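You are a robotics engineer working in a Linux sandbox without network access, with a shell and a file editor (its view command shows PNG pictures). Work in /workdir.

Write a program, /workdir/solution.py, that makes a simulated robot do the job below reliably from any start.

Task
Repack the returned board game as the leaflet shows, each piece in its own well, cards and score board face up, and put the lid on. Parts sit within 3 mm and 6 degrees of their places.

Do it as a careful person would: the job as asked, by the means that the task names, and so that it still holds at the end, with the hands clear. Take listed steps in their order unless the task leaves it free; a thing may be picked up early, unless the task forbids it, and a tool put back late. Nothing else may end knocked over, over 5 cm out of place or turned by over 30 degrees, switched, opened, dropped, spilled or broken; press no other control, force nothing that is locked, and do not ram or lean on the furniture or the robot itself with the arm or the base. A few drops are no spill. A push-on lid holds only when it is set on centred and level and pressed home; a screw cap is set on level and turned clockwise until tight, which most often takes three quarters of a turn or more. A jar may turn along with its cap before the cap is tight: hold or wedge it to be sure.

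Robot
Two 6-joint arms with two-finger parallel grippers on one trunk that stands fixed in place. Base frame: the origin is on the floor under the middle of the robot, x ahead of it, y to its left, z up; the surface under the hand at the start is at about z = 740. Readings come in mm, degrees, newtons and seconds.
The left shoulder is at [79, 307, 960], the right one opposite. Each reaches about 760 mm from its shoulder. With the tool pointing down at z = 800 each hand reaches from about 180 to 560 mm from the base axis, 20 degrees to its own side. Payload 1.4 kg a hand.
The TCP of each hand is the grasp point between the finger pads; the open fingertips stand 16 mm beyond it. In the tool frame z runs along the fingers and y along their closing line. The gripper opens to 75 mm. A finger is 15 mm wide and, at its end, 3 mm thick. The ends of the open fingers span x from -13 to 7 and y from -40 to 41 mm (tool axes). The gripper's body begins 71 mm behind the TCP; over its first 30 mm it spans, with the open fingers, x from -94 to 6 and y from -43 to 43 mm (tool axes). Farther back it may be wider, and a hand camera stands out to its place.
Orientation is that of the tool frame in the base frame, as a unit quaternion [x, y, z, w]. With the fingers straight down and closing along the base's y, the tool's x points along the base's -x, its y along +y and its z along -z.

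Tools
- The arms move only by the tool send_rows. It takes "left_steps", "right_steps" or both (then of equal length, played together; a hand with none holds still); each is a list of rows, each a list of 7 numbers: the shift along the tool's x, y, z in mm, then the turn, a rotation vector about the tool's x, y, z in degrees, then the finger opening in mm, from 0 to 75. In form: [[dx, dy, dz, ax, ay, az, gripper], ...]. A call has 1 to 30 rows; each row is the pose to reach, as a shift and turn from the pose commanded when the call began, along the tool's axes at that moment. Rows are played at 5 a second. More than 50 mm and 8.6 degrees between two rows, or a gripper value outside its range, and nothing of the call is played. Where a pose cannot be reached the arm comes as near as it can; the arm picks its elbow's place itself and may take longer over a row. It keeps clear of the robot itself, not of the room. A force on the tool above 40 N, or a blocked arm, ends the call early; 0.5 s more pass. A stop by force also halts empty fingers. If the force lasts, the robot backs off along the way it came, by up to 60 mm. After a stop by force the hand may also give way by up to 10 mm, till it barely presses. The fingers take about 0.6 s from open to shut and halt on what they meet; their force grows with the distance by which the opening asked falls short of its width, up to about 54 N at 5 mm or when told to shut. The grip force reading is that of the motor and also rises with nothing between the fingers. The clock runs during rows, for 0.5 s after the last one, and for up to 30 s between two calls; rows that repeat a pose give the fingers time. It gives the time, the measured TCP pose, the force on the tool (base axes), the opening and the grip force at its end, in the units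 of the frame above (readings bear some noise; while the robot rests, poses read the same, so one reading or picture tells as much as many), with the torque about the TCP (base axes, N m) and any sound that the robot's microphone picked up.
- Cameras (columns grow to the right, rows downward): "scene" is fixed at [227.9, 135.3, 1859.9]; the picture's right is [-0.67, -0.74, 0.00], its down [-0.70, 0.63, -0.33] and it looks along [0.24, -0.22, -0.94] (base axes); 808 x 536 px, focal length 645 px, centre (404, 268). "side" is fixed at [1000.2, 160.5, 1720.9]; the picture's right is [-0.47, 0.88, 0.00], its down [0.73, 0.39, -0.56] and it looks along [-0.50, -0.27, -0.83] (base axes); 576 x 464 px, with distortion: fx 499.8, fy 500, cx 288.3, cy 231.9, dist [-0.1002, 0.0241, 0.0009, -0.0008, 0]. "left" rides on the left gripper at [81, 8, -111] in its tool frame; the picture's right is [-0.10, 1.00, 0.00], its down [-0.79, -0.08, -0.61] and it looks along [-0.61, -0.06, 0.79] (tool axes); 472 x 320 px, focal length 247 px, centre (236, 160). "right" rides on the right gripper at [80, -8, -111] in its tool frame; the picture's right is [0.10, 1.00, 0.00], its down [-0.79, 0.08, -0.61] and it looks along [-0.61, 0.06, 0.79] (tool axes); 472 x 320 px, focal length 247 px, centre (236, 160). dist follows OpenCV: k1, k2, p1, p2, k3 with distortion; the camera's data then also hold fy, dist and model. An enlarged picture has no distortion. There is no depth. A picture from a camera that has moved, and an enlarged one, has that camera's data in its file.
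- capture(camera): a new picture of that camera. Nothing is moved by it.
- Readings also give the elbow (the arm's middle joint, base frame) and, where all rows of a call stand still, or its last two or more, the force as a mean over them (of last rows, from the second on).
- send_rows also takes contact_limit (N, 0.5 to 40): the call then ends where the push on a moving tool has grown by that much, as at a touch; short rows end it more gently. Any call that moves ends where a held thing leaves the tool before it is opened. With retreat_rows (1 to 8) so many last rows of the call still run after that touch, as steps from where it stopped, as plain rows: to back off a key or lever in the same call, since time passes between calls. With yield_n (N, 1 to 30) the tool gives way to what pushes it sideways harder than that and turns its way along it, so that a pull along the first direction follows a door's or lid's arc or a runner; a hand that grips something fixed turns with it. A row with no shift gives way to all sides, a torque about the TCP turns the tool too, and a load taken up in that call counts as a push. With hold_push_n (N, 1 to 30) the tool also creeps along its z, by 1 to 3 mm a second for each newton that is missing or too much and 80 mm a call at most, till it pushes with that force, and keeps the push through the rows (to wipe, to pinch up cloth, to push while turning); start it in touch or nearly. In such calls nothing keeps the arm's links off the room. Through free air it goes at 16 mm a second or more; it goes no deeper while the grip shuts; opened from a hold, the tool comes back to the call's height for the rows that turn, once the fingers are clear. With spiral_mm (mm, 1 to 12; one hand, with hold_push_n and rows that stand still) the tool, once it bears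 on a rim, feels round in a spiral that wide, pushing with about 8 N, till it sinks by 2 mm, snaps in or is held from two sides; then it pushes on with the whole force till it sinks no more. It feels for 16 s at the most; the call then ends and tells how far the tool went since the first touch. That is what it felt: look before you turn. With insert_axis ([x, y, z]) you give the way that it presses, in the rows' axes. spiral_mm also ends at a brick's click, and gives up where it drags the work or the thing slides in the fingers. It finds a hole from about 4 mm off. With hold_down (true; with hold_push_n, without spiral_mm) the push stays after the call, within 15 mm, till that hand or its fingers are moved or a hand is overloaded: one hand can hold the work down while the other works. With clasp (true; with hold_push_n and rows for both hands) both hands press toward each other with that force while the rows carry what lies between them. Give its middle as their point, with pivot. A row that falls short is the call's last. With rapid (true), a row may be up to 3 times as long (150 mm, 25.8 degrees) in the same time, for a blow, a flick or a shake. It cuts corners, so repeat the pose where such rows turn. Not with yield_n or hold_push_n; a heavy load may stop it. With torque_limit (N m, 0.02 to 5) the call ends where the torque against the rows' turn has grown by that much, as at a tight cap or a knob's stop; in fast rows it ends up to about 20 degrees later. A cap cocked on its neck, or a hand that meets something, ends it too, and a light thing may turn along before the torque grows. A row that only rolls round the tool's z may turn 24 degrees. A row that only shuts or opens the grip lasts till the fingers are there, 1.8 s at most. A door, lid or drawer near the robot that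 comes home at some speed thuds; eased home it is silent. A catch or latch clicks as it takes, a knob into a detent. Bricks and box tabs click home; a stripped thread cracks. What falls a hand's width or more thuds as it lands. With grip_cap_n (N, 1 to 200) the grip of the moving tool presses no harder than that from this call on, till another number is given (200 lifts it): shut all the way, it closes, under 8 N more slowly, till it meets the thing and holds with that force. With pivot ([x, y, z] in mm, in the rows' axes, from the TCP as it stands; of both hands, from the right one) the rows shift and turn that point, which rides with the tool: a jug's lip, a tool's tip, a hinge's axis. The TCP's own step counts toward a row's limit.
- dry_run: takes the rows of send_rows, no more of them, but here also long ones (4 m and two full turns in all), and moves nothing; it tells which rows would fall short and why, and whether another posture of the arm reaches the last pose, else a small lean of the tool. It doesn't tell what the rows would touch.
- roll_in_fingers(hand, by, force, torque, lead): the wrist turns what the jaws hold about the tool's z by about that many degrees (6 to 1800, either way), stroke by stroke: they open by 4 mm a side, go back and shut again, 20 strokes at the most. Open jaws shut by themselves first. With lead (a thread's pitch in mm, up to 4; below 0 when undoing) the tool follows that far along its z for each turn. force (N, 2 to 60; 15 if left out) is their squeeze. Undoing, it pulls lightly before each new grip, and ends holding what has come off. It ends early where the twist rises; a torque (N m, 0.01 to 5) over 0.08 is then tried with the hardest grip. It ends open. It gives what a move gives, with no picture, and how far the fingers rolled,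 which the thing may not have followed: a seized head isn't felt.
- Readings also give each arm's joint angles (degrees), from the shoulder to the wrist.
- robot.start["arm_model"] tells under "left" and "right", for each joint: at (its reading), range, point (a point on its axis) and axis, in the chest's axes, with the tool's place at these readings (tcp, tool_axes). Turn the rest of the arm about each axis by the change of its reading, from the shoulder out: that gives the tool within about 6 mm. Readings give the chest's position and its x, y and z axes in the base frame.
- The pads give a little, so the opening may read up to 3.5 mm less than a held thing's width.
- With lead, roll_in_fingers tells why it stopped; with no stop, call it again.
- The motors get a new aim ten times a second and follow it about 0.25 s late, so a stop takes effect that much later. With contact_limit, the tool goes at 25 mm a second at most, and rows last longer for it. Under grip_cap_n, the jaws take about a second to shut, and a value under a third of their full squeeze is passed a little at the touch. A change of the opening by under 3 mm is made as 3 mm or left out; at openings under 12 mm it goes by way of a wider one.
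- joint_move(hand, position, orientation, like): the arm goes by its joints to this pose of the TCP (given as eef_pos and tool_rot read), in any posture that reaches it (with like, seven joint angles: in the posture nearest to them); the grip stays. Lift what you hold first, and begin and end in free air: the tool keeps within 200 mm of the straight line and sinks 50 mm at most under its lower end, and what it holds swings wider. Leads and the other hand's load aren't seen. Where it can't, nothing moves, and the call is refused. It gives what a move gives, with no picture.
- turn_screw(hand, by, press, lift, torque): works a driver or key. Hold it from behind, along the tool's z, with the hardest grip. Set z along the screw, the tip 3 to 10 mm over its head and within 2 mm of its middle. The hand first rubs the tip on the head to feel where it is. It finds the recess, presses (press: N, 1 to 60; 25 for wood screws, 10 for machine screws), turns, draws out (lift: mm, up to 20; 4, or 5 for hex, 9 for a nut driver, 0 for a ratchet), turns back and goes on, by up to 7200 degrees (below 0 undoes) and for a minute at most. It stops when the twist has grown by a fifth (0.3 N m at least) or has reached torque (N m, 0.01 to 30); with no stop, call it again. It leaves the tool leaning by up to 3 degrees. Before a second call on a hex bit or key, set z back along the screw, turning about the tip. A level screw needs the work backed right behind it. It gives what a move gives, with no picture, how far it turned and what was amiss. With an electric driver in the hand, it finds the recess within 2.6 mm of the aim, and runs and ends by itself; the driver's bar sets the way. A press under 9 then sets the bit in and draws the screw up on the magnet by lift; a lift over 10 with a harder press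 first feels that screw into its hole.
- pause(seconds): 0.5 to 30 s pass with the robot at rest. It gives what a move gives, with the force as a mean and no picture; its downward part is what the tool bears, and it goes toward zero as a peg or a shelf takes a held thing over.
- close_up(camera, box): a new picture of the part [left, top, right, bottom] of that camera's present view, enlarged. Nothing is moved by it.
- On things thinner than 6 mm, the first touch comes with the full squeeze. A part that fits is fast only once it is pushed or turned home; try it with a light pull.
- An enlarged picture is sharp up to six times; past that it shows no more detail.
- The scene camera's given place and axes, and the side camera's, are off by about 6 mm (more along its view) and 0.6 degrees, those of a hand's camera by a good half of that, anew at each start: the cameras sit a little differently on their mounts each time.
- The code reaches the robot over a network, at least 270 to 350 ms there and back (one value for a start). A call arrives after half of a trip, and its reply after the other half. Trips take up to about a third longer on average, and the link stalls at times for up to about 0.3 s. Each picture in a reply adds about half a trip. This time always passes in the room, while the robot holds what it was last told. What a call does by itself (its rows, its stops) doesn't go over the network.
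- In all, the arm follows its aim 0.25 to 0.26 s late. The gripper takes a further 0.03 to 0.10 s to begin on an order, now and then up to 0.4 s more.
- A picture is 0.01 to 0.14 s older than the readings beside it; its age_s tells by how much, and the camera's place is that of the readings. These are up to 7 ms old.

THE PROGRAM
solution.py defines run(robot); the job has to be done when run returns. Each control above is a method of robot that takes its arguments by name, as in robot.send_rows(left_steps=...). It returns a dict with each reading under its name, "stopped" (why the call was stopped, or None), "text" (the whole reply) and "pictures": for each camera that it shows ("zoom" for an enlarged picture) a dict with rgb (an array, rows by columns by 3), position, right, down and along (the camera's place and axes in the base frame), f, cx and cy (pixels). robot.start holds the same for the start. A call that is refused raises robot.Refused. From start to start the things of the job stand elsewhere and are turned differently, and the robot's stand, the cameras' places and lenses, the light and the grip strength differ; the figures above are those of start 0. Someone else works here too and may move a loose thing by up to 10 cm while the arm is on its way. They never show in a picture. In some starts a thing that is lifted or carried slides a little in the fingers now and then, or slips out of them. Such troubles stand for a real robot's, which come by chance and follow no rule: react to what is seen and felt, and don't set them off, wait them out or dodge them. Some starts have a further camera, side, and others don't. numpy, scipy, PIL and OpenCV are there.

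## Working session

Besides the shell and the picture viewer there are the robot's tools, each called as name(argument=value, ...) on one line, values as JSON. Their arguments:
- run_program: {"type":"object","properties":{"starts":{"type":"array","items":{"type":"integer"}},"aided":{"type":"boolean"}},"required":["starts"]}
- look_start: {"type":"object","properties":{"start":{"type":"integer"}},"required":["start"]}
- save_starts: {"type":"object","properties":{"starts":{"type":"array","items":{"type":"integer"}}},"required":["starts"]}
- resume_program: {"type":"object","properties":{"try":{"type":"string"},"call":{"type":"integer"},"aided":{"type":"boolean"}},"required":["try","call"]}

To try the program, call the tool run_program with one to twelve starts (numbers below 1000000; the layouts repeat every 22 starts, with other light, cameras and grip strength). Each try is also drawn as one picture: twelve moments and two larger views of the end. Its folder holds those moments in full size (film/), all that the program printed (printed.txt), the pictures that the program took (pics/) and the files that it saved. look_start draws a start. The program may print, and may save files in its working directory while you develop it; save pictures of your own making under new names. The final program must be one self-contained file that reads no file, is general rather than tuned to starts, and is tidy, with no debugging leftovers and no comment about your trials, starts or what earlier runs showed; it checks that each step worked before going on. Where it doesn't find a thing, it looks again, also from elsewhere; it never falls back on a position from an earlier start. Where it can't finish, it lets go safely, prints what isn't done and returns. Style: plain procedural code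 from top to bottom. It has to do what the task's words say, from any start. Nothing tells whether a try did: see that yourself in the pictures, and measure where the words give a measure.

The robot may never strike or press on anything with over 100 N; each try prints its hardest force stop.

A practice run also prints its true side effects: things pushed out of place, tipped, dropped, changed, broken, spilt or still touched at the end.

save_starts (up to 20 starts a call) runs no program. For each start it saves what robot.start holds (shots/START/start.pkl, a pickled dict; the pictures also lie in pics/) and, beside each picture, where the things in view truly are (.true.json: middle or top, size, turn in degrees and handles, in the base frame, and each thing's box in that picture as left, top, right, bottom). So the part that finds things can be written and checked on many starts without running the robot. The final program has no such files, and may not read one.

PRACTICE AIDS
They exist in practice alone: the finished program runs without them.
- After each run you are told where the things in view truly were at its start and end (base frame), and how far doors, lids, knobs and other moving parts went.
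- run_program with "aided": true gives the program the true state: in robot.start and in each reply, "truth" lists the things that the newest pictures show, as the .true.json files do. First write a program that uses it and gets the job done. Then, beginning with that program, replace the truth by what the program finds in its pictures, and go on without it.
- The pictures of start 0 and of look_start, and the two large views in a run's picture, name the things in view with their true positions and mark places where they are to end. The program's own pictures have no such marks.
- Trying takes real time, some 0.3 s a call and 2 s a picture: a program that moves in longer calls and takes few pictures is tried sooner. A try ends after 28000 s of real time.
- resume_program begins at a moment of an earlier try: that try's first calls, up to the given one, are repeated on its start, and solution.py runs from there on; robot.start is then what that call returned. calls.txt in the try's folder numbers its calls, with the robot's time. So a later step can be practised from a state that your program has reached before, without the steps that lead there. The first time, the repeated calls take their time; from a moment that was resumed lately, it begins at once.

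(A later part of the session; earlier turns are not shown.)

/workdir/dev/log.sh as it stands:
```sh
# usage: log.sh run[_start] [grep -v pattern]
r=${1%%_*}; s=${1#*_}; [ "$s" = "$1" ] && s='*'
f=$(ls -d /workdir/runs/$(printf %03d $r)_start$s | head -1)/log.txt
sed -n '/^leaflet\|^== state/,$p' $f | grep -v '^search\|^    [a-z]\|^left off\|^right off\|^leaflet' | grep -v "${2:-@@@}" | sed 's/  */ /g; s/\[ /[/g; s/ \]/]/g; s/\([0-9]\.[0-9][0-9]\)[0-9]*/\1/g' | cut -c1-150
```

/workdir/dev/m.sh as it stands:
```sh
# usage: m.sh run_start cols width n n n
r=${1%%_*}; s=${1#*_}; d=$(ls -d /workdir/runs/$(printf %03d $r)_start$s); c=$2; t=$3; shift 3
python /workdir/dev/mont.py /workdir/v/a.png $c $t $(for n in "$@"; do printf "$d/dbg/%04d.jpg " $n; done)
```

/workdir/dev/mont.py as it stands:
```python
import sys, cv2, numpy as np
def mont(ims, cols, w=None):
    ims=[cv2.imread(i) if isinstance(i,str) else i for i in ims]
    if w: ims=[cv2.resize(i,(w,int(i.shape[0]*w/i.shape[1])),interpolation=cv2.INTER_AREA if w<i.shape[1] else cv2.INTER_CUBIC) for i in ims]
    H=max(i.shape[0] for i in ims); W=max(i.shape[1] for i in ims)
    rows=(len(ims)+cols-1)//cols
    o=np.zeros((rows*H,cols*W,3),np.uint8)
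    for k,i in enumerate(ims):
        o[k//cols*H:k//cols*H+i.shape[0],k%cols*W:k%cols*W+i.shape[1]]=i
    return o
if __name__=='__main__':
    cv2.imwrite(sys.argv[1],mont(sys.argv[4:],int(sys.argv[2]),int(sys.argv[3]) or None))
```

run_program(starts=[121,122,123,124,125,126,127,128,129,130,131])

```text
start 121: the program ran to its end; ended at 1280 s after 759 calls; force stops 0; side effects: none; picture: runs/059_start121/film.png
truly, at the start (base frame, mm): blue game box middle [519.0, 119.0, 764.0], turned 2.0 degrees; game pawn middle [366.0, 105.0, 756.0], turned 101.0 degrees; game pawn middle [589.0, 290.0, 756.0], turned -174.0 degrees; game pawn middle [364.0, 143.0, 756.0], turned -118.0 degrees; game pawn middle [507.0, 432.0, 756.0], turned -82.0 degrees; game die middle [524.0, -22.0, 749.0], turned -171.0 degrees; game die middle [464.0, 2.0, 749.0], turned -99.0 degrees; sand timer middle [663.0, 184.0, 775.0], turned 65.0 degrees; token tub middle [390.0, 310.0, 753.0], turned 86.0 degrees; card pack middle [650.0, 384.0, 749.0], turned 179.0 degrees; card pack middle [691.0, 298.0, 749.0], turned 170.0 degrees; score board middle [460.0, -99.0, 746.0], turned -166.0 degrees; picture lid middle [588.0, -319.0, 756.0], turned -93.0 degrees
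truly, at the end (base frame, mm): blue game box middle [321.0, 40.0, 764.0], turned -91.0 degrees; game pawn middle [280.0, 126.0, 761.0], turned 55.0 degrees; game pawn middle [279.0, 95.0, 761.0], turned -27.0 degrees; game pawn middle [278.0, 65.0, 761.0], turned 167.0 degrees; game pawn middle [279.0, 34.0, 761.0], turned 114.0 degrees; game die middle [270.0, -5.0, 762.0], turned -92.0 degrees; game die middle [269.0, -41.0, 762.0], turned 179.0 degrees; sand timer middle [302.0, -21.0, 761.0], turned 179.0 degrees; token tub middle [350.0, -38.0, 759.0], turned -49.0 degrees; card pack middle [354.0, 104.0, 763.0], turned 89.0 degrees; card pack middle [352.0, 26.0, 763.0], turned -91.0 degrees; score board middle [353.0, 41.0, 778.0], turned -91.0 degrees; picture lid middle [322.0, 40.0, 774.0], turned -91.0 degrees
Trouble: the red pawn has not settled in its well.
Trouble: the red pawn is not held so that it can go into its well.
The game is packed and its lid is on.

start 122: the program ran to its end; ended at 1152 s after 714 calls; force stops 0; side effects: none; picture: runs/059_start122/film.png
truly, at the start (base frame, mm): blue game box middle [384.0, -10.0, 764.0], turned 166.0 degrees; game pawn middle [658.0, 312.0, 756.0], turned -109.0 degrees; game pawn middle [647.0, 402.0, 756.0], turned 10.0 degrees; game pawn middle [334.0, 136.0, 756.0], turned -88.0 degrees; game pawn middle [682.0, 173.0, 756.0], turned -10.0 degrees; game die middle [594.0, -136.0, 749.0], turned -51.0 degrees; game die middle [643.0, -12.0, 749.0], turned 161.0 degrees; sand timer middle [458.0, 417.0, 775.0], turned 70.0 degrees; token tub middle [486.0, 240.0, 753.0], turned 27.0 degrees; card pack middle [568.0, 126.0, 749.0], turned 174.0 degrees; card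 pack middle [456.0, 333.0, 749.0], turned 114.0 degrees; score board middle [409.0, -259.0, 746.0], turned -114.0 degrees; picture lid middle [586.0, -282.0, 756.0], turned 87.0 degrees
truly, at the end (base frame, mm): blue game box middle [318.0, -37.0, 764.0], turned 92.0 degrees; game pawn middle [364.0, -121.0, 761.0], turned 150.0 degrees; game pawn middle [363.0, -89.0, 761.0], turned -153.0 degrees; game pawn middle [361.0, -58.0, 761.0], turned -103.0 degrees; game pawn middle [361.0, -27.0, 761.0], turned -97.0 degrees; game die middle [366.0, 10.0, 762.0], turned -88.0 degrees; game die middle [365.0, 47.0, 762.0], turned 92.0 degrees; sand timer middle [333.0, 26.0, 761.0], turned -178.0 degrees; token tub middle [284.0, 41.0, 759.0], turned 43.0 degrees; card pack middle [288.0, -101.0, 763.0], turned 92.0 degrees; card pack middle [286.0, -23.0, 763.0], turned 92.0 degrees; score board middle [287.0, -39.0, 778.0], turned 92.0 degrees; picture lid middle [319.0, -37.0, 774.0], turned 92.0 degrees
Trouble: the orange card pack is not where it was.
The game is packed and its lid is on.

start 123: the program ran to its end; ended at 1204 s after 680 calls; force stops 0; side effects: none; picture: runs/059_start123/film.png
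truly, at the start (base frame, mm): blue game box middle [462.0, -28.0, 764.0], turned 171.0 degrees; game pawn middle [633.0, 381.0, 756.0], turned -45.0 degrees; game pawn middle [542.0, 225.0, 756.0], turned -154.0 degrees; game pawn middle [425.0, 259.0, 756.0], turned -142.0 degrees; game pawn middle [406.0, 158.0, 756.0], turned 103.0 degrees; game die middle [640.0, -109.0, 749.0], turned -4.0 degrees; game die middle [682.0, -57.0, 749.0], turned 174.0 degrees; sand timer middle [361.0, 328.0, 775.0], turned -15.0 degrees; token tub middle [773.0, 262.0, 753.0], turned -39.0 degrees; card pack middle [273.0, 272.0, 749.0], turned 94.0 degrees; card pack middle [502.0, 112.0, 749.0], turned -9.0 degrees; score board middle [349.0, -289.0, 746.0], turned -64.0 degrees; picture lid middle [587.0, -359.0, 756.0], turned -83.0 degrees
truly, at the end (base frame, mm): blue game box middle [318.0, 1.0, 764.0], turned -91.0 degrees; game pawn middle [275.0, 87.0, 761.0], turned -30.0 degrees; game pawn middle [275.0, 56.0, 761.0], turned 42.0 degrees; game pawn middle [275.0, 25.0, 761.0], turned 144.0 degrees; game pawn middle [274.0, -6.0, 761.0], turned 28.0 degrees; game die middle [266.0, -44.0, 762.0], turned -1.0 degrees; game die middle [265.0, -81.0, 762.0], turned -1.0 degrees; sand timer middle [300.0, -61.0, 761.0], turned 179.0 degrees; token tub middle [349.0, -79.0, 759.0], turned 32.0 degrees; card pack middle [350.0, 64.0, 763.0], turned 89.0 degrees; card pack middle [349.0, -13.0, 763.0], turned -91.0 degrees; score board middle [348.0, -1.0, 778.0], turned -91.0 degrees; picture lid middle [318.0, 0.0, 774.0], turned -91.0 degrees
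Trouble: the timer is not where it was.
Trouble: the tub cannot be gripped as planned.
The game is packed and its lid is on.

start 124: the program ran to its end; ended at 1154 s after 678 calls; force stops 0; side effects: none; picture: runs/059_start124/film.png
truly, at the start (base frame, mm): blue game box middle [589.0, 152.0, 764.0], turned 100.0 degrees; game pawn middle [673.0, 381.0, 756.0], turned -62.0 degrees; game pawn middle [456.0, 195.0, 756.0], turned 31.0 degrees; game pawn middle [373.0, 149.0, 756.0], turned -9.0 degrees; game pawn middle [582.0, 348.0, 756.0], turned -161.0 degrees; game die middle [446.0, 537.0, 749.0], turned 12.0 degrees; game die middle [398.0, 268.0, 749.0], turned -174.0 degrees; sand timer middle [483.0, 360.0, 775.0], turned -108.0 degrees; token tub middle [464.0, 412.0, 753.0], turned 169.0 degrees; card pack middle [403.0, 79.0, 749.0], turned -110.0 degrees; card pack middle [297.0, 512.0, 749.0], turned 40.0 degrees; score board middle [290.0, -63.0, 746.0], turned -75.0 degrees; picture lid middle [562.0, -166.0, 756.0], turned -83.0 degrees
truly, at the end (base frame, mm): blue game box middle [312.0, -2.0, 764.0], turned -90.0 degrees; game pawn middle [269.0, 83.0, 761.0], turned 103.0 degrees; game pawn middle [268.0, 52.0, 761.0], turned -29.0 degrees; game pawn middle [268.0, 21.0, 761.0], turned -24.0 degrees; game pawn middle [268.0, -10.0, 761.0], turned 49.0 degrees; game die middle [261.0, -83.0, 762.0], turned -91.0 degrees; game die middle [261.0, -47.0, 762.0], turned 179.0 degrees; sand timer middle [294.0, -65.0, 761.0], turned -1.0 degrees; token tub middle [342.0, -80.0, 759.0], turned -25.0 degrees; card pack middle [343.0, 61.0, 763.0], turned -90.0 degrees; card pack middle [343.0, -17.0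, 763.0], turned -90.0 degrees; score board middle [342.0, -4.0, 778.0], turned -90.0 degrees; picture lid middle [313.0, -3.0, 774.0], turned -90.0 degrees
The game is packed and its lid is on.

start 125: the program ran to its end; ended at 1804 s after 1083 calls; force stops 1, the hardest at 41 N; side effects: none; picture: runs/059_start125/film.png
truly, at the start (base frame, mm): blue game box middle [426.0, 55.0, 764.0], turned 19.0 degrees; game pawn middle [626.0, 378.0, 756.0], turned -77.0 degrees; game pawn middle [688.0, 9.0, 756.0], turned 32.0 degrees; game pawn middle [550.0, 434.0, 756.0], turned -61.0 degrees; game pawn middle [533.0, 495.0, 756.0], turned -56.0 degrees; game die middle [420.0, 500.0, 749.0], turned 169.0 degrees; game die middle [494.0, 234.0, 749.0], turned 2.0 degrees; sand timer middle [577.0, 326.0, 775.0], turned -13.0 degrees; token tub middle [372.0, 233.0, 753.0], turned -123.0 degrees; card pack middle [569.0, 212.0, 749.0], turned -85.0 degrees; card pack middle [489.0, 363.0, 749.0], turned 55.0 degrees; score board middle [436.0, -228.0, 746.0], turned -95.0 degrees; picture lid middle [600.0, -310.0, 756.0], turned 91.0 degrees
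truly, at the end (base frame, mm): blue game box middle [331.0, -24.0, 764.0], turned 89.0 degrees; game pawn middle [373.0, -109.0, 761.0], turned -94.0 degrees; game pawn middle [373.0, -78.0, 761.0], turned -73.0 degrees; game pawn middle [373.0, -46.0, 761.0], turned 14.0 degrees; game pawn middle [373.0, -15.0, 761.0], turned 80.0 degrees; game die middle [381.0, 59.0, 762.0], turned 89.0 degrees; game die middle [381.0, 23.0, 762.0], turned 0.0 degrees; sand timer middle [348.0, 39.0, 761.0], turned 179.0 degrees; token tub middle [299.0, 56.0, 759.0], turned 149.0 degrees; card pack middle [298.0, -86.0, 763.0], turned -91.0 degrees; card pack middle [299.0, -9.0, 763.0], turned -91.0 degrees; score board middle [299.0, -22.0, 778.0], turned 89.0 degrees; picture lid middle [541.0, -37.0, 756.0], turned 83.0 degrees
Trouble: the orange card pack is not held so that it can go into its well.
Trouble: the timer is not where it was.
Trouble: the timer is not where it was.
Trouble: the timer is not held so that it can go into its well.
Trouble: the timer is not held so that it can go into its well.
Trouble: the timer is not held so that it can go into its well.
Trouble: the lid is not where it should be.
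Trouble: the lid is not where it should be.
Trouble: the lid is not where it should be.
Trouble: the lid is not where it should be.
Trouble: a move ended early: stopped in row 10 (left hand): the force on the tool passed its limit at 41 N (the readings are from after the stop); the commanded pose is now the measured one.
Trouble: the lid is not where it should be.
Trouble: the lid is not where it should be.
Not done: lid.

start 126: the program ran to its end; ended at 1278 s after 735 calls; force stops 0; side effects: none; picture: runs/059_start126/film.png
truly, at the start (base frame, mm): blue game box middle [450.0, -35.0, 764.0], turned -144.0 degrees; game pawn middle [664.0, 83.0, 756.0], turned 70.0 degrees; game pawn middle [414.0, -206.0, 756.0], turned 125.0 degrees; game pawn middle [262.0, 66.0, 756.0], turned -75.0 degrees; game pawn middle [483.0, 129.0, 756.0], turned -15.0 degrees; game die middle [641.0, -65.0, 749.0], turned 82.0 degrees; game die middle [753.0, 172.0, 749.0], turned 48.0 degrees; sand timer middle [640.0, 377.0, 775.0], turned -120.0 degrees; token tub middle [411.0, 186.0, 753.0], turned -132.0 degrees; card pack middle [477.0, 349.0, 749.0], turned 139.0 degrees; card pack middle [572.0, 203.0, 749.0], turned -31.0 degrees; score board middle [430.0, -398.0, 746.0], turned 92.0 degrees; picture lid middle [576.0, -357.0, 756.0], turned -102.0 degrees
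truly, at the end (base frame, mm): blue game box middle [311.0, -85.0, 764.0], turned -90.0 degrees; game pawn middle [267.0, 1.0, 761.0], turned 130.0 degrees; game pawn middle [267.0, -31.0, 761.0], turned -160.0 degrees; game pawn middle [267.0, -61.0, 761.0], turned 151.0 degrees; game pawn middle [268.0, -92.0, 761.0], turned -148.0 degrees; game die middle [260.0, -131.0, 762.0], turned 90.0 degrees; game die middle [260.0, -166.0, 762.0], turned 90.0 degrees; sand timer middle [294.0, -146.0, 761.0], turned 0.0 degrees; token tub middle [342.0, -164.0, 759.0], turned 17.0 degrees; card pack middle [342.0, -21.0, 763.0], turned 90.0 degrees; card pack middle [342.0, -98.0, 763.0], turned -89.0 degrees; score board middle [341.0, -84.0, 778.0], turned -90.0 degrees; picture lid middle [312.0, -84.0, 774.0], turned -90.0 degrees
Trouble: the timer is not held so that it can go into its well.
The game is packed and its lid is on.

start 127: the program ran to its end; ended at 1500 s after 958 calls; force stops 0; side effects: none; picture: runs/059_start127/film.png
truly, at the start (base frame, mm): blue game box middle [367.0, -105.0, 764.0], turned -176.0 degrees; game pawn middle [371.0, 92.0, 756.0], turned 12.0 degrees; game pawn middle [485.0, 182.0, 756.0], turned -90.0 degrees; game pawn middle [509.0, 400.0, 756.0], turned 33.0 degrees; game pawn middle [687.0, 315.0, 756.0], turned 107.0 degrees; game die middle [581.0, 435.0, 749.0], turned -102.0 degrees; game die middle [417.0, 313.0, 749.0], turned 108.0 degrees; sand timer middle [347.0, 47.0, 775.0], turned 155.0 degrees; token tub middle [547.0, 64.0, 753.0], turned -79.0 degrees; card pack middle [629.0, -71.0, 749.0], turned 77.0 degrees; card pack middle [639.0, 141.0, 749.0], turned 46.0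 degrees; score board middle [607.0, -209.0, 746.0], turned -17.0 degrees; picture lid middle [589.0, -393.0, 756.0], turned -165.0 degrees
truly, at the end (base frame, mm): blue game box middle [307.0, -41.0, 764.0], turned -91.0 degrees; game pawn middle [266.0, 45.0, 761.0], turned -89.0 degrees; game pawn middle [264.0, 14.0, 761.0], turned 166.0 degrees; game pawn middle [264.0, -17.0, 761.0], turned -132.0 degrees; game pawn middle [264.0, -49.0, 761.0], turned 49.0 degrees; game die middle [255.0, -122.0, 762.0], turned -1.0 degrees; game die middle [257.0, -87.0, 762.0], turned 178.0 degrees; sand timer middle [289.0, -104.0, 761.0], turned -1.0 degrees; token tub middle [338.0, -120.0, 759.0], turned -154.0 degrees; card pack middle [339.0, 21.0, 763.0], turned -91.0 degrees; card pack middle [339.0, -55.0, 763.0], turned 90.0 degrees; score board middle [338.0, -43.0, 778.0], turned -91.0 degrees; picture lid middle [307.0, -41.0, 774.0], turned -91.0 degrees
Trouble: the timer is not held so that it can go into its well.
Trouble: the green pawn keeps sliding in the fingers.
Trouble: the green pawn keeps sliding in the fingers.
The game is packed and its lid is on.

start 128: the program ran to its end; ended at 1213 s after 747 calls; force stops 0; side effects: none; picture: runs/059_start128/film.png
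truly, at the start (base frame, mm): blue game box middle [413.0, -58.0, 764.0], turned 11.0 degrees; game pawn middle [515.0, 106.0, 756.0], turned 36.0 degrees; game pawn middle [640.0, 43.0, 756.0], turned -170.0 degrees; game pawn middle [314.0, 286.0, 756.0], turned 8.0 degrees; game pawn middle [531.0, 294.0, 756.0], turned 124.0 degrees; game die middle [387.0, 75.0, 749.0], turned 54.0 degrees; game die middle [575.0, 147.0, 749.0], turned 41.0 degrees; sand timer middle [479.0, 172.0, 775.0], turned -115.0 degrees; token tub middle [491.0, 374.0, 753.0], turned -122.0 degrees; card pack middle [389.0, 201.0, 749.0], turned -171.0 degrees; card pack middle [653.0, 287.0, 749.0], turned 153.0 degrees; score board middle [364.0, -389.0, 746.0], turned 157.0 degrees; picture lid middle [572.0, -299.0, 756.0], turned -86.0 degrees
truly, at the end (base frame, mm): blue game box middle [315.0, -88.0, 764.0], turned -90.0 degrees; game pawn middle [270.0, -2.0, 761.0], turned -81.0 degrees; game pawn middle [270.0, -33.0, 761.0], turned 117.0 degrees; game pawn middle [271.0, -64.0, 761.0], turned -64.0 degrees; game die middle [264.0, -134.0, 762.0], turned -90.0 degrees; game die middle [265.0, -171.0, 762.0], turned 0.0 degrees; sand timer middle [298.0, -150.0, 761.0], turned 180.0 degrees; card pack middle [347.0, -101.0, 763.0], turned 91.0 degrees; score board middle [345.0, -89.0, 778.0], turned -90.0 degrees; picture lid middle [315.0, -88.0, 774.0], turned -90.0 degrees
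Trouble: the box is not where it was.
Trouble: the second die is not held so that it can go into its well.
Trouble: the second die has not settled in its well.
Trouble: the second die is not held so that it can go into its well.
The game is packed and its lid is on.

start 129: the program ran to its end; ended at 1004 s after 592 calls; force stops 0; side effects: none; picture: runs/059_start129/film.png
truly, at the start (base frame, mm): blue game box middle [339.0, -118.0, 764.0], turned -173.0 degrees; game pawn middle [448.0, 172.0, 756.0], turned -150.0 degrees; game pawn middle [597.0, 327.0, 756.0], turned -147.0 degrees; game pawn middle [444.0, 124.0, 756.0], turned 117.0 degrees; game pawn middle [396.0, 225.0, 756.0], turned 13.0 degrees; game die middle [548.0, 208.0, 749.0], turned 66.0 degrees; game die middle [376.0, 41.0, 749.0], turned 79.0 degrees; sand timer middle [533.0, 57.0, 775.0], turned 150.0 degrees; token tub middle [510.0, -24.0, 753.0], turned -28.0 degrees; card pack middle [607.0, 10.0, 749.0], turned 171.0 degrees; card pack middle [599.0, -144.0, 749.0], turned -172.0 degrees; score board middle [519.0, -262.0, 746.0], turned -171.0 degrees; picture lid middle [652.0, -454.0, 756.0], turned -85.0 degrees
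truly, at the end (base frame, mm): blue game box middle [320.0, -4.0, 764.0], turned -89.0 degrees; game pawn middle [275.0, 81.0, 761.0], turned 89.0 degrees; game pawn middle [275.0, 50.0, 761.0], turned 138.0 degrees; game pawn middle [275.0, 19.0, 761.0], turned 44.0 degrees; game pawn middle [276.0, -12.0, 761.0], turned -31.0 degrees; game die middle [270.0, -87.0, 762.0], turned -179.0 degrees; game die middle [270.0, -51.0, 762.0], turned 0.0 degrees; sand timer middle [303.0, -67.0, 761.0], turned -179.0 degrees; token tub middle [352.0, -81.0, 759.0], turned 152.0 degrees; card pack middle [350.0, 61.0, 763.0], turned 91.0 degrees; card pack middle [351.0, -17.0, 763.0], turned -89.0 degrees; score board middle [351.0, -3.0, 778.0], turned -89.0 degrees; picture lid middle [321.0, -5.0, 774.0], turned -89.0 degrees
The game is packed and its lid is on.

start 130: the program ran to its end; ended at 1146 s after 692 calls; force stops 0; side effects: none; picture: runs/059_start130/film.png
truly, at the start (base frame, mm): blue game box middle [497.0, -126.0, 764.0], turned -97.0 degrees; game pawn middle [543.0, 265.0, 756.0], turned 65.0 degrees; game pawn middle [359.0, -109.0, 756.0], turned -5.0 degrees; game pawn middle [550.0, 44.0, 756.0], turned -62.0 degrees; game pawn middle [664.0, -131.0, 756.0], turned -86.0 degrees; game die middle [432.0, 60.0, 749.0], turned -1.0 degrees; game die middle [362.0, -2.0, 749.0], turned -43.0 degrees; sand timer middle [581.0, 162.0, 775.0], turned 119.0 degrees; token tub middle [672.0, -77.0, 753.0], turned 64.0 degrees; card pack middle [482.0, 131.0, 749.0], turned 116.0 degrees; card pack middle [476.0, 330.0, 749.0], turned -108.0 degrees; score board middle [347.0, -256.0, 746.0], turned 80.0 degrees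; picture lid middle [606.0, -475.0, 756.0], turned -90.0 degrees
truly, at the end (base frame, mm): blue game box middle [311.0, -2.0, 764.0], turned -90.0 degrees; game pawn middle [267.0, 82.0, 761.0], turned -113.0 degrees; game pawn middle [267.0, 51.0, 761.0], turned 69.0 degrees; game pawn middle [268.0, 21.0, 761.0], turned 102.0 degrees; game pawn middle [267.0, -11.0, 761.0], turned -130.0 degrees; game die middle [261.0, -84.0, 762.0], turned 90.0 degrees; game die middle [261.0, -48.0, 762.0], turned -180.0 degrees; sand timer middle [294.0, -65.0, 761.0], turned -180.0 degrees; token tub middle [342.0, -81.0, 759.0], turned -177.0 degrees; card pack middle [342.0, 62.0, 763.0], turned 90.0 degrees; card pack middle [343.0, -16.0, 763.0], turned 91.0 degrees; score board middle [342.0, -3.0, 778.0], turned -90.0 degrees; picture lid middle [312.0, -3.0, 774.0], turned -90.0 degrees
Trouble: the tub is not where it was.
The game is packed and its lid is on.

start 131: the program ran to its end; ended at 1107 s after 664 calls; force stops 0; side effects: none; picture: runs/059_start131/film.png
truly, at the start (base frame, mm): blue game box middle [612.0, -71.0, 764.0], turned 108.0 degrees; game pawn middle [563.0, 271.0, 756.0], turned -51.0 degrees; game pawn middle [342.0, 260.0, 756.0], turned -71.0 degrees; game pawn middle [571.0, 193.0, 756.0], turned -146.0 degrees; game pawn middle [428.0, -125.0, 756.0], turned -143.0 degrees; game die middle [523.0, 240.0, 749.0], turned -137.0 degrees; game die middle [422.0, 60.0, 749.0], turned 156.0 degrees; sand timer middle [631.0, 289.0, 775.0], turned -141.0 degrees; token tub middle [514.0, 332.0, 753.0], turned -103.0 degrees; card pack middle [713.0, 303.0, 749.0], turned 139.0 degrees; card pack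 middle [543.0, 432.0, 749.0], turned 86.0 degrees; score board middle [309.0, -149.0, 746.0], turned 77.0 degrees; picture lid middle [571.0, -397.0, 756.0], turned -85.0 degrees
truly, at the end (base frame, mm): blue game box middle [325.0, -6.0, 764.0], turned -89.0 degrees; game pawn middle [279.0, 78.0, 761.0], turned 143.0 degrees; game pawn middle [281.0, 17.0, 761.0], turned -57.0 degrees; game pawn middle [281.0, -16.0, 761.0], turned -68.0 degrees; game die middle [275.0, -88.0, 762.0], turned -179.0 degrees; game die middle [275.0, -52.0, 762.0], turned -179.0 degrees; sand timer middle [308.0, -69.0, 761.0], turned 1.0 degrees; token tub middle [357.0, -82.0, 759.0], turned 176.0 degrees; card pack middle [355.0, 59.0, 763.0], turned 92.0 degrees; card pack middle [356.0, -19.0, 763.0], turned 91.0 degrees; score board middle [355.0, -6.0, 778.0], turned -89.0 degrees; picture lid middle [326.0, -6.0, 774.0], turned -89.0 degrees
Trouble: the tub is not where it was.
Trouble: the timer is not held so that it can go into its well.
The game is packed and its lid is on.
```

```bash
cd /workdir; sh dev/log.sh 59_125 | awk '/^CLASP/{p=1} p' | grep -v "^ *there\|again\|== state" | cut -c1-175 | sed -n 1,110p
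```

```text
CLASP inf {'left': 0, 'right': 0} [604.95 -312.51 756.02] 91.00 t=1032/546
DRAG lid right 50 [604.95 -312.51] [490. -20.] 90 [1.78 3.08 32.9] -120 34.0 t=1032/547
 fit 325 right lid f247 n192 share 0.56 step [0.68 0.27 0.82] [-0.2 -0.02 -0.01] chi 0.9 
 fit 326 right lid f247 n196 share 0.71 step [0.27 -0.04 0.23] [-0.05 -0.11 0.1] chi 0.7 
 fit 327 scene lid f1748 n270 share 0.88 step [11.63 -6.84 0.21] [-0.01 0.13 -0.11] chi 1.1 
DRAGGED True [501.67 -26.87] 90 t=1065/561
 fit 328 scene box f2033 n409 share 0.85 step [0.04 0.01 -0.03] [0. -0.03 0.01] chi 0.4 
 fit 329 scene score board f3033 n396 share 0.99 step [-1. 0.27 0.37] [-0.63 -1.84 0.22] chi 2.1 
BOARD [-0.96 0.26 0.39] t=1065/563
CLASP 0.4 {'left': 12, 'right': 12} [501.66 -26.86 756.07] 89.89 t=1065/563
 fit 330 scene box f2033 n405 share 0.86 step [0.01 0.01 0.02] [0. -0.02 0.01] chi 0.2 
 fit 331 left lid f388 n140 share 0.59 step [1.28 1.91 0.13] [-0.18 -0.07 0.1] chi 1.4 
 fit 332 right lid f381 n148 share 0.68 step [0.29 -2.76 0.37] [0.37 -0.07 -0.04] chi 2.1 
 fit 333 left lid f347 n103 share 0.64 step [0.41 -0.06 0.04] [-0.06 -0.21 -0.21] chi 1.1 
 fit 334 right lid f343 n115 share 0.76 step [0.22 1.58 0.45] [0.11 -0.06 0.11] chi 1.7 
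 play left t=1094 err [1.81 11.77 3.44] F [-7.6, 9.9, 7.4] 
 fit 335 scene lid f2173 n216 share 0.81 step [1.06 -0.43 -0.21] [0.28 -0.25 -0.46] chi 1.8 
 fit 336 scene box f2173 n188 share 0.97 step [-0.01 -0.01 -0.04] [0. 0.03 -0.01] chi 0.3 
 fit 337 left lid f247 n98 share 0.66 step [-2.16 -2.93 1.73] [-0.94 0.29 -0.33] chi 1.3 
 fit 338 right lid f247 n114 share 0.75 step [-0.24 4.32 0.22] [0.21 0.19 -0.02] chi 1.8 
LID [-25.59 -192.06 -18.99 -0.14 -0.24 -0.02] [[-7.6, 9.9, 7.4], [-7.6, -8.2, 6.6]] [-0.01 -0.05 -0.03 0.12 0.98 0.11] [-0.35 -0.03 0. 0.08 0.12 -0.45
 fit 339 scene lid f2061 n213 share 0.90 step [-0.39 -0.34 -0.35] [0.5 0.9 -0.12] chi 1.1 
 fit 340 scene box f2061 n158 share 0.86 step [-0. -0.02 -0.12] [-0.03 0.01 -0.01] chi 0.4 
 fit 341 left lid f247 n97 share 0.60 step [2.7 0.88 1.01] [-0.55 -0.43 0.01] chi 2.2 
 fit 342 right lid f247 n111 share 0.79 step [0.26 0.93 1.14] [0. -0.26 0.1] chi 1.0 
LID [-27.02 -192.14 53.62 0.61 -0.97 -0.5] [[-9.6, 7.9, -0.8], [3.1, -2.3, -1.3]] [0.23 -0.06 -0.02 0.42 1.25 0.27] [-0.42 -0. 0.02 0.16 0.14 -0.43] t
 fit 343 scene lid f1909 n203 share 0.93 step [-2.23 -1.39 -0.44] [-0.22 2.22 0.3] chi 1.0 
 fit 344 scene box f1909 n53 share 0.81 step [-0.04 0. -0.05] [0.02 -0.02 -0.07] chi 1.4 
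 fit 345 left lid f247 n99 share 0.73 step [2.23 0.36 -1.43] [-0.23 -1.21 0.01] chi 2.3 
 fit 346 left box f247 n71 share 0.73 step [-1.64 0.7 -1.38] [0.16 0.38 0.24] chi 2.8 
 fit 347 right lid f247 n115 share 0.73 step [0.86 -0.22 -0.93] [0.43 -0.17 -0.1] chi 1.8 
 fit 348 right box f247 n83 share 0.93 step [-1.17 -0.03 0.02] [0.18 0.25 0.2] chi 1.7 
LID [4.25 13.1 68.77 -5.05 5.06 0.12] [[5.7, 2.8, -1.5], [4.4, -2.0, -1.5]] [0.14 -0.08 -0.06 0.54 0.72 0.16] [-0.2 -0.03 -0.02 0.21 0.52 -0.24] t=110
 fit 349 scene lid f1937 n198 share 1.00 step [-0.64 -0.56 -0.29] [0.19 1.46 -0.09] chi 0.9 
 fit 350 left lid f247 n99 share 0.52 step [0.48 -0.07 0.07] [-0.46 -0.84 -0.22] chi 2.2 
 fit 351 left box f247 n47 share 0.77 step [-1.72 -0.01 -0.34] [-0.02 0.39 0.15] chi 2.3 
 fit 352 right lid f247 n112 share 0.67 step [0.4 0.42 0.01] [0.47 -0.14 0.03] chi 1.6 
 fit 353 right box f247 n75 share 0.84 step [-0.22 -0.29 -0.18] [-0. 0.04 0.03] chi 0.9 
LID [4.38 7.43 52.22 -6.22 4.18 0.17] [[-1.3, 5.2, 0.1], [-0.6, -4.0, 3.0]] [0.16 -0.08 -0.08 0.54 0.88 0.21] [-0.12 -0.04 -0.04 0.29 0.74 -0.19] t=11
 fit 354 scene lid f1951 n202 share 0.99 step [-0.44 -0.18 -0.33] [0.19 1.33 -0.42] chi 1.0 
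 fit 355 left lid f247 n98 share 0.40 step [0.62 0.02 -0.03] [-0.38 -0.88 -0.2] chi 2.2 
 fit 356 left box f247 n29 share 1.00 step [-0.28 0.08 -0.26] [0. 0.12 0.14] chi 1.1 
 fit 357 right lid f247 n113 share 0.63 step [1.05 -0.3 -0.03] [0.02 -0.32 -0.02] chi 0.9 
 fit 358 right box f247 n73 share 0.74 step [-0.37 -0.11 -0.19] [0.06 0.15 -0.04] chi 1.2 
LID [4.77 5.9 45.24 -6.8 4.29 -0.4] [[-0.1, 3.0, 2.7], [-2.5, -5.9, 0.8]] [0.12 -0.09 -0.09 0.62 0.76 0.27] [-0.04 -0.05 -0.04 0.34 0.71 -0.15] t=1117
 fit 359 scene lid f1962 n194 share 1.00 step [-1.08 -0.36 -0.46] [-0.02 6.05 -0.42] chi 3.0 
 fit 360 left lid f247 n100 share 0.35 step [0.87 0.11 0.5] [-0.42 -0.61 -0.02] chi 1.5 
 fit 361 left box f247 n30 share 1.00 step [-0.07 0.03 -0.17] [-0.01 0.1 0.16] chi 1.1 
 fit 362 right lid f247 n112 share 0.57 step [-0.4 0.09 -0.45] [0.07 -0.04 0.19] chi 0.8 
 fit 363 right box f247 n64 share 0.70 step [-0.14 0.23 0.24] [0.02 0.12 -0.08] chi 1.2 
LID [4.37 4.6 34.14 -7.07 4.49 1.] [[1.9, 5.5, 2.7], [-0.5, -3.2, 3.3]] [0.16 -0.09 -0.09 0.69 0.73 0.2] [-0.05 -0.06 -0.02 0.3 0.81 -0.12] t=1122/598
 fit 364 scene lid f1998 n191 share 1.00 step [-0.97 -0.12 -0.53] [0.28 6.12 -0.14] chi 2.8 
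 fit 365 left lid f247 n80 share 0.38 step [0.27 -0.17 0.6] [-0.59 -0.48 -0.23] chi 1.6 
 fit 366 left box f247 n29 share 1.00 step [0.05 -2.68 0.04] [-0.01 -0. 0.46] chi 0.8 
 fit 367 right lid f247 n112 share 0.52 step [0.61 -0.46 -0.1] [0.1 -0.39 0.06] chi 1.3 
 fit 368 right box f247 n33 share 1.00 step [0.14 -0.34 -0.22] [-0.02 0.07 -0.27] chi 1.0 
LID [-0.77 3.72 26.37 -7.07 -0.25 -0.32] [[-4.1, 6.9, 0.4], [-3.7, -3.5, 2.2]] [0.17 -0.09 -0.1 0.77 0.79 0.23] [-0.02 -0.06 -0.02 0.35 0.71 -0.09] t=
 fit 369 scene lid f2016 n152 share 0.99 step [-0.89 0.3 0.15] [0.4 3.78 -0.] chi 1.7 
 fit 370 scene box f2016 n48 share 0.04 step [1.04 -0. -0.] [0. -0. 0.28] chi 0.3 REJECT
 fit 371 left lid f247 n101 share 0.31 step [-0.87 -0.44 -0.27] [-0.52 -0.04 -0.37] chi 1.5 REJECT
 fit 372 left box f247 n29 share 1.00 step [-0.03 -0.58 0.08] [-0.02 0.01 0.07] chi 0.2 
 fit 373 right lid f247 n113 share 0.35 step [-0.96 -0.21 0.02] [-0.25 -0.02 0.1] chi 1.0 REJECT
 fit 374 right box f247 n33 share 1.00 step [-0.05 0.06 0.01] [0. -0.01 0.05] chi 0.1 
TROUBLE the lid is not where it should be t=1152/619
 fit 375 scene lid f1949 n270 share 0.89 step [-0.47 1.72 0.19] [-0.05 0.05 0.62] chi 0.7 
 fit 376 scene box f2032 n432 share 0.80 step [3.82 0.21 -0.03] [-0.03 -0.05 -0.06] chi 0.8 
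 fit 377 scene score board f3031 n394 share 0.99 step [-1. 3.32 -0.42] [-0.71 -2.15 -0.11] chi 3.2 
BOARD [-0.99 0.22 -0.42] t=1172/627
CLASP 0.1 {'left': 12, 'right': 12} [507.56 -28.31 756.04] 88.06 t=1172/627
 fit 378 scene box f2034 n405 share 0.85 step [0.06 -0.04 -0.01] [-0.01 -0.05 -0.01] chi 0.5 
 fit 379 left lid f387 n139 share 0.58 step [1.09 0.98 0.16] [-0.18 -0.04 0.02] chi 1.2 
 fit 380 right lid f379 n148 share 0.69 step [0.18 -2.66 -0.05] [0.22 0.03 -0.06] chi 1.4 
 fit 381 left lid f346 n103 share 0.64 step [0.12 0.58 -0.36] [-0.04 -0.13 -0.13] chi 1.1 
 fit 382 right lid f340 n114 share 0.75 step [-0.79 1.58 0.87] [0.13 -0.16 0.07] chi 1.9 
 play left t=1201 err [1.48 12.17 2.74] F [-9.0, 9.2, 6.2] 
 fit 383 scene lid f2194 n218 share 0.83 step [1.31 0.25 -0.14] [0.21 -0.36 0.02] chi 1.4 
 fit 384 scene box f2194 n177 share 0.99 step [-0.06 -0.02 0.08] [0.04 -0.04 -0.02] chi 0.8 
 fit 385 left lid f247 n98 share 0.64 step [-2.19 -3.07 1.42] [-0.74 0.33 -0.28] chi 1.0 
 fit 386 right lid f247 n112 share 0.71 step [-1.15 3.38 -0.26] [0.08 0.27 -0.05] chi 1.6 
LID [-24.54 -193.12 -18.73 -0.22 -0.26 -1.73] [[-9.0, 9.2, 6.2], [-7.4, -8.2, 6.9]] [-0.09 -0.04 -0.02 0.05 0.79 0.01] [-0.33 -0.03 -0.01 -0.06 0.03 -
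 fit 387 scene lid f2073 n218 share 0.91 step [0.09 0.31 0.07] [0.09 0.54 -0.08] chi 0.4 
 fit 388 scene box f2073 n163 share 0.90 step [-0.02 -0. -0.07] [-0.01 0.02 0.01] chi 0.4 
 fit 389 left lid f247 n96 share 0.62 step [0.25 -0.4 0.19] [-0.36 -0.21 -0.28] chi 1.3 
 fit 390 right lid f247 n114 share 0.77 step [0.28 -0.62 0.45] [0.11 -0.11 -0.04] chi 0.8 
LID [-24.34 -194.38 53.86 -0.03 -0.6 -1.81] [[1.0, 2.8, -2.5], [-8.8, -6.0, -1.2]] [-0.03 -0.06 -0.02 0.21 1.04 0.23] [-0.23 -0.01 -0.01 -0.06 0.11 -0
 fit 391 scene lid f1903 n201 share 0.89 step [-2.26 -0.01 6.65] [4.74 3.14 0.2] chi 3.5 
 fit 392 scene box f1903 n51 share 0.80 step [-0.04 -0. -0.05] [-0. -0.03 0.] chi 0.6 
 fit 393 left lid f247 n89 share 0.24 step [0.48 0.81 0.84] [0.72 -0.12 0.1] chi 1.4 REJECT
 fit 394 left box f247 n82 share 0.71 step [3.43 2. -0.76] [0.3 -0.15 0.66] chi 1.7 
 fit 395 right lid f247 n110 share 0.75 step [-2.12 -0.75 -2.18] [-3. -0.66 0.84] chi 5.7 
 fit 396 right box f247 n79 share 0.00 step [0.73 4.14 2.94] [0.9 0.25 -0.39] chi 5.4 REJECT
LID [6.29 14.8 76.76 -3. 1.73 0.68] [[5.0, 2.7, -1.7], [5.4, -1.1, -1.3]] [0.02 -0.07 -0.02 0.27 0.56 -0.1] [-0.5 -0.02 0.01 -0.12 -0.69 0.22] t=1216/
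 fit 397 scene lid f1946 n188 share 0.99 step [-0.08 -1.44 -2.39] [-2.11 -1.6 0.25] chi 2.7 
 fit 398 left lid f247 n96 share 0.14 step [-1.31 -1.07 0.94] [-1.33 0.32 -0.15] chi 2.4 REJECT
 fit 399 left box f247 n36 share 0.83 step [0.05 -0.97 0.88] [-0.14 -0.12 -0.18] chi 0.8 
 fit 400 right lid f247 n114 share 0.63 step [1.78 1.13 -0.24] [0.33 0.44 -0.49] chi 2.8 
 fit 401 right box f247 n64 share 0.98 step [-0.01 2.42 1.88] [0.63 0.24 -0.09] chi 3.8 
LID [2.9 6.58 46.23 -8.38 6.56 -0.52] [[-2.3, 5.5, 1.5], [2.0, -1.0, 1.7]] [-0.01 -0.07 -0.01 0.34 0.69 -0.02] [-0.29 -0.07 0.03 0.08 0.12 -0.16] t=12
 fit 402 scene lid f1953 n198 share 1.00 step [0.34 -0.22 -0.78] [-0.35 -3.15 0.19] chi 1.8 
 fit 403 left lid f247 n100 share 0.38 step [0.54 0.87 -1.48] [-0.47 -1.05 -0.25] chi 3.1 
 fit 404 left box f247 n30 share 0.97 step [0.72 -0.45 0.09] [-0.06 0.09 0.35] chi 2.0 
 fit 405 right lid f247 n114 share 0.69 step [0.34 0.59 0.48] [0.62 -0.09 -0.01] chi 1.6 
 fit 406 right box f247 n69 share 0.80 step [-0.26 -0.08 -0.12] [0.07 0.11 -0.02] chi 0.9 
LID [3.25 3.57 44.4 -7.09 4.07 -0.17] [[-2.3, 3.5, -3.7], [0.1, -2.5, 3.4]] [0.02 -0.1 -0.05 0.54 0.5 0.02] [-0.16 -0.07 0.01 0.17 0.51 -0.15] t=1225/
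 fit 407 scene lid f1956 n200 share 0.92 step [-1.5 0.43 -0.77] [-0.38 6.35 -0.91] chi 3.5 
 fit 408 scene box f1956 n26 share 0.77 step [-0.03 0. -0.03] [0. -0.02 -0.01] chi 0.4 
 fit 409 left lid f247 n100 share 0.35 step [-0.19 -0.87 0.94] [-0.44 -0.65 -0.22] chi 1.5 
 fit 410 left box f247 n32 share 1.00 step [-0.23 0.11 -0.23] [0.02 0.08 0.06] chi 0.6 
 fit 411 right lid f247 n114 share 0.61 step [1.35 -0.64 -0.69] [0.19 -0.16 -0.18] chi 1.4 
 fit 412 right box f247 n70 share 0.90 step [-0. -0.05 -0.02] [-0.01 -0.02 0.04] chi 0.4 
```

```bash
cd /workdir; sh dev/m.sh 59_125 3 470 335 337 338 359 360 362 369 371 373
```

```text
(no output)
```

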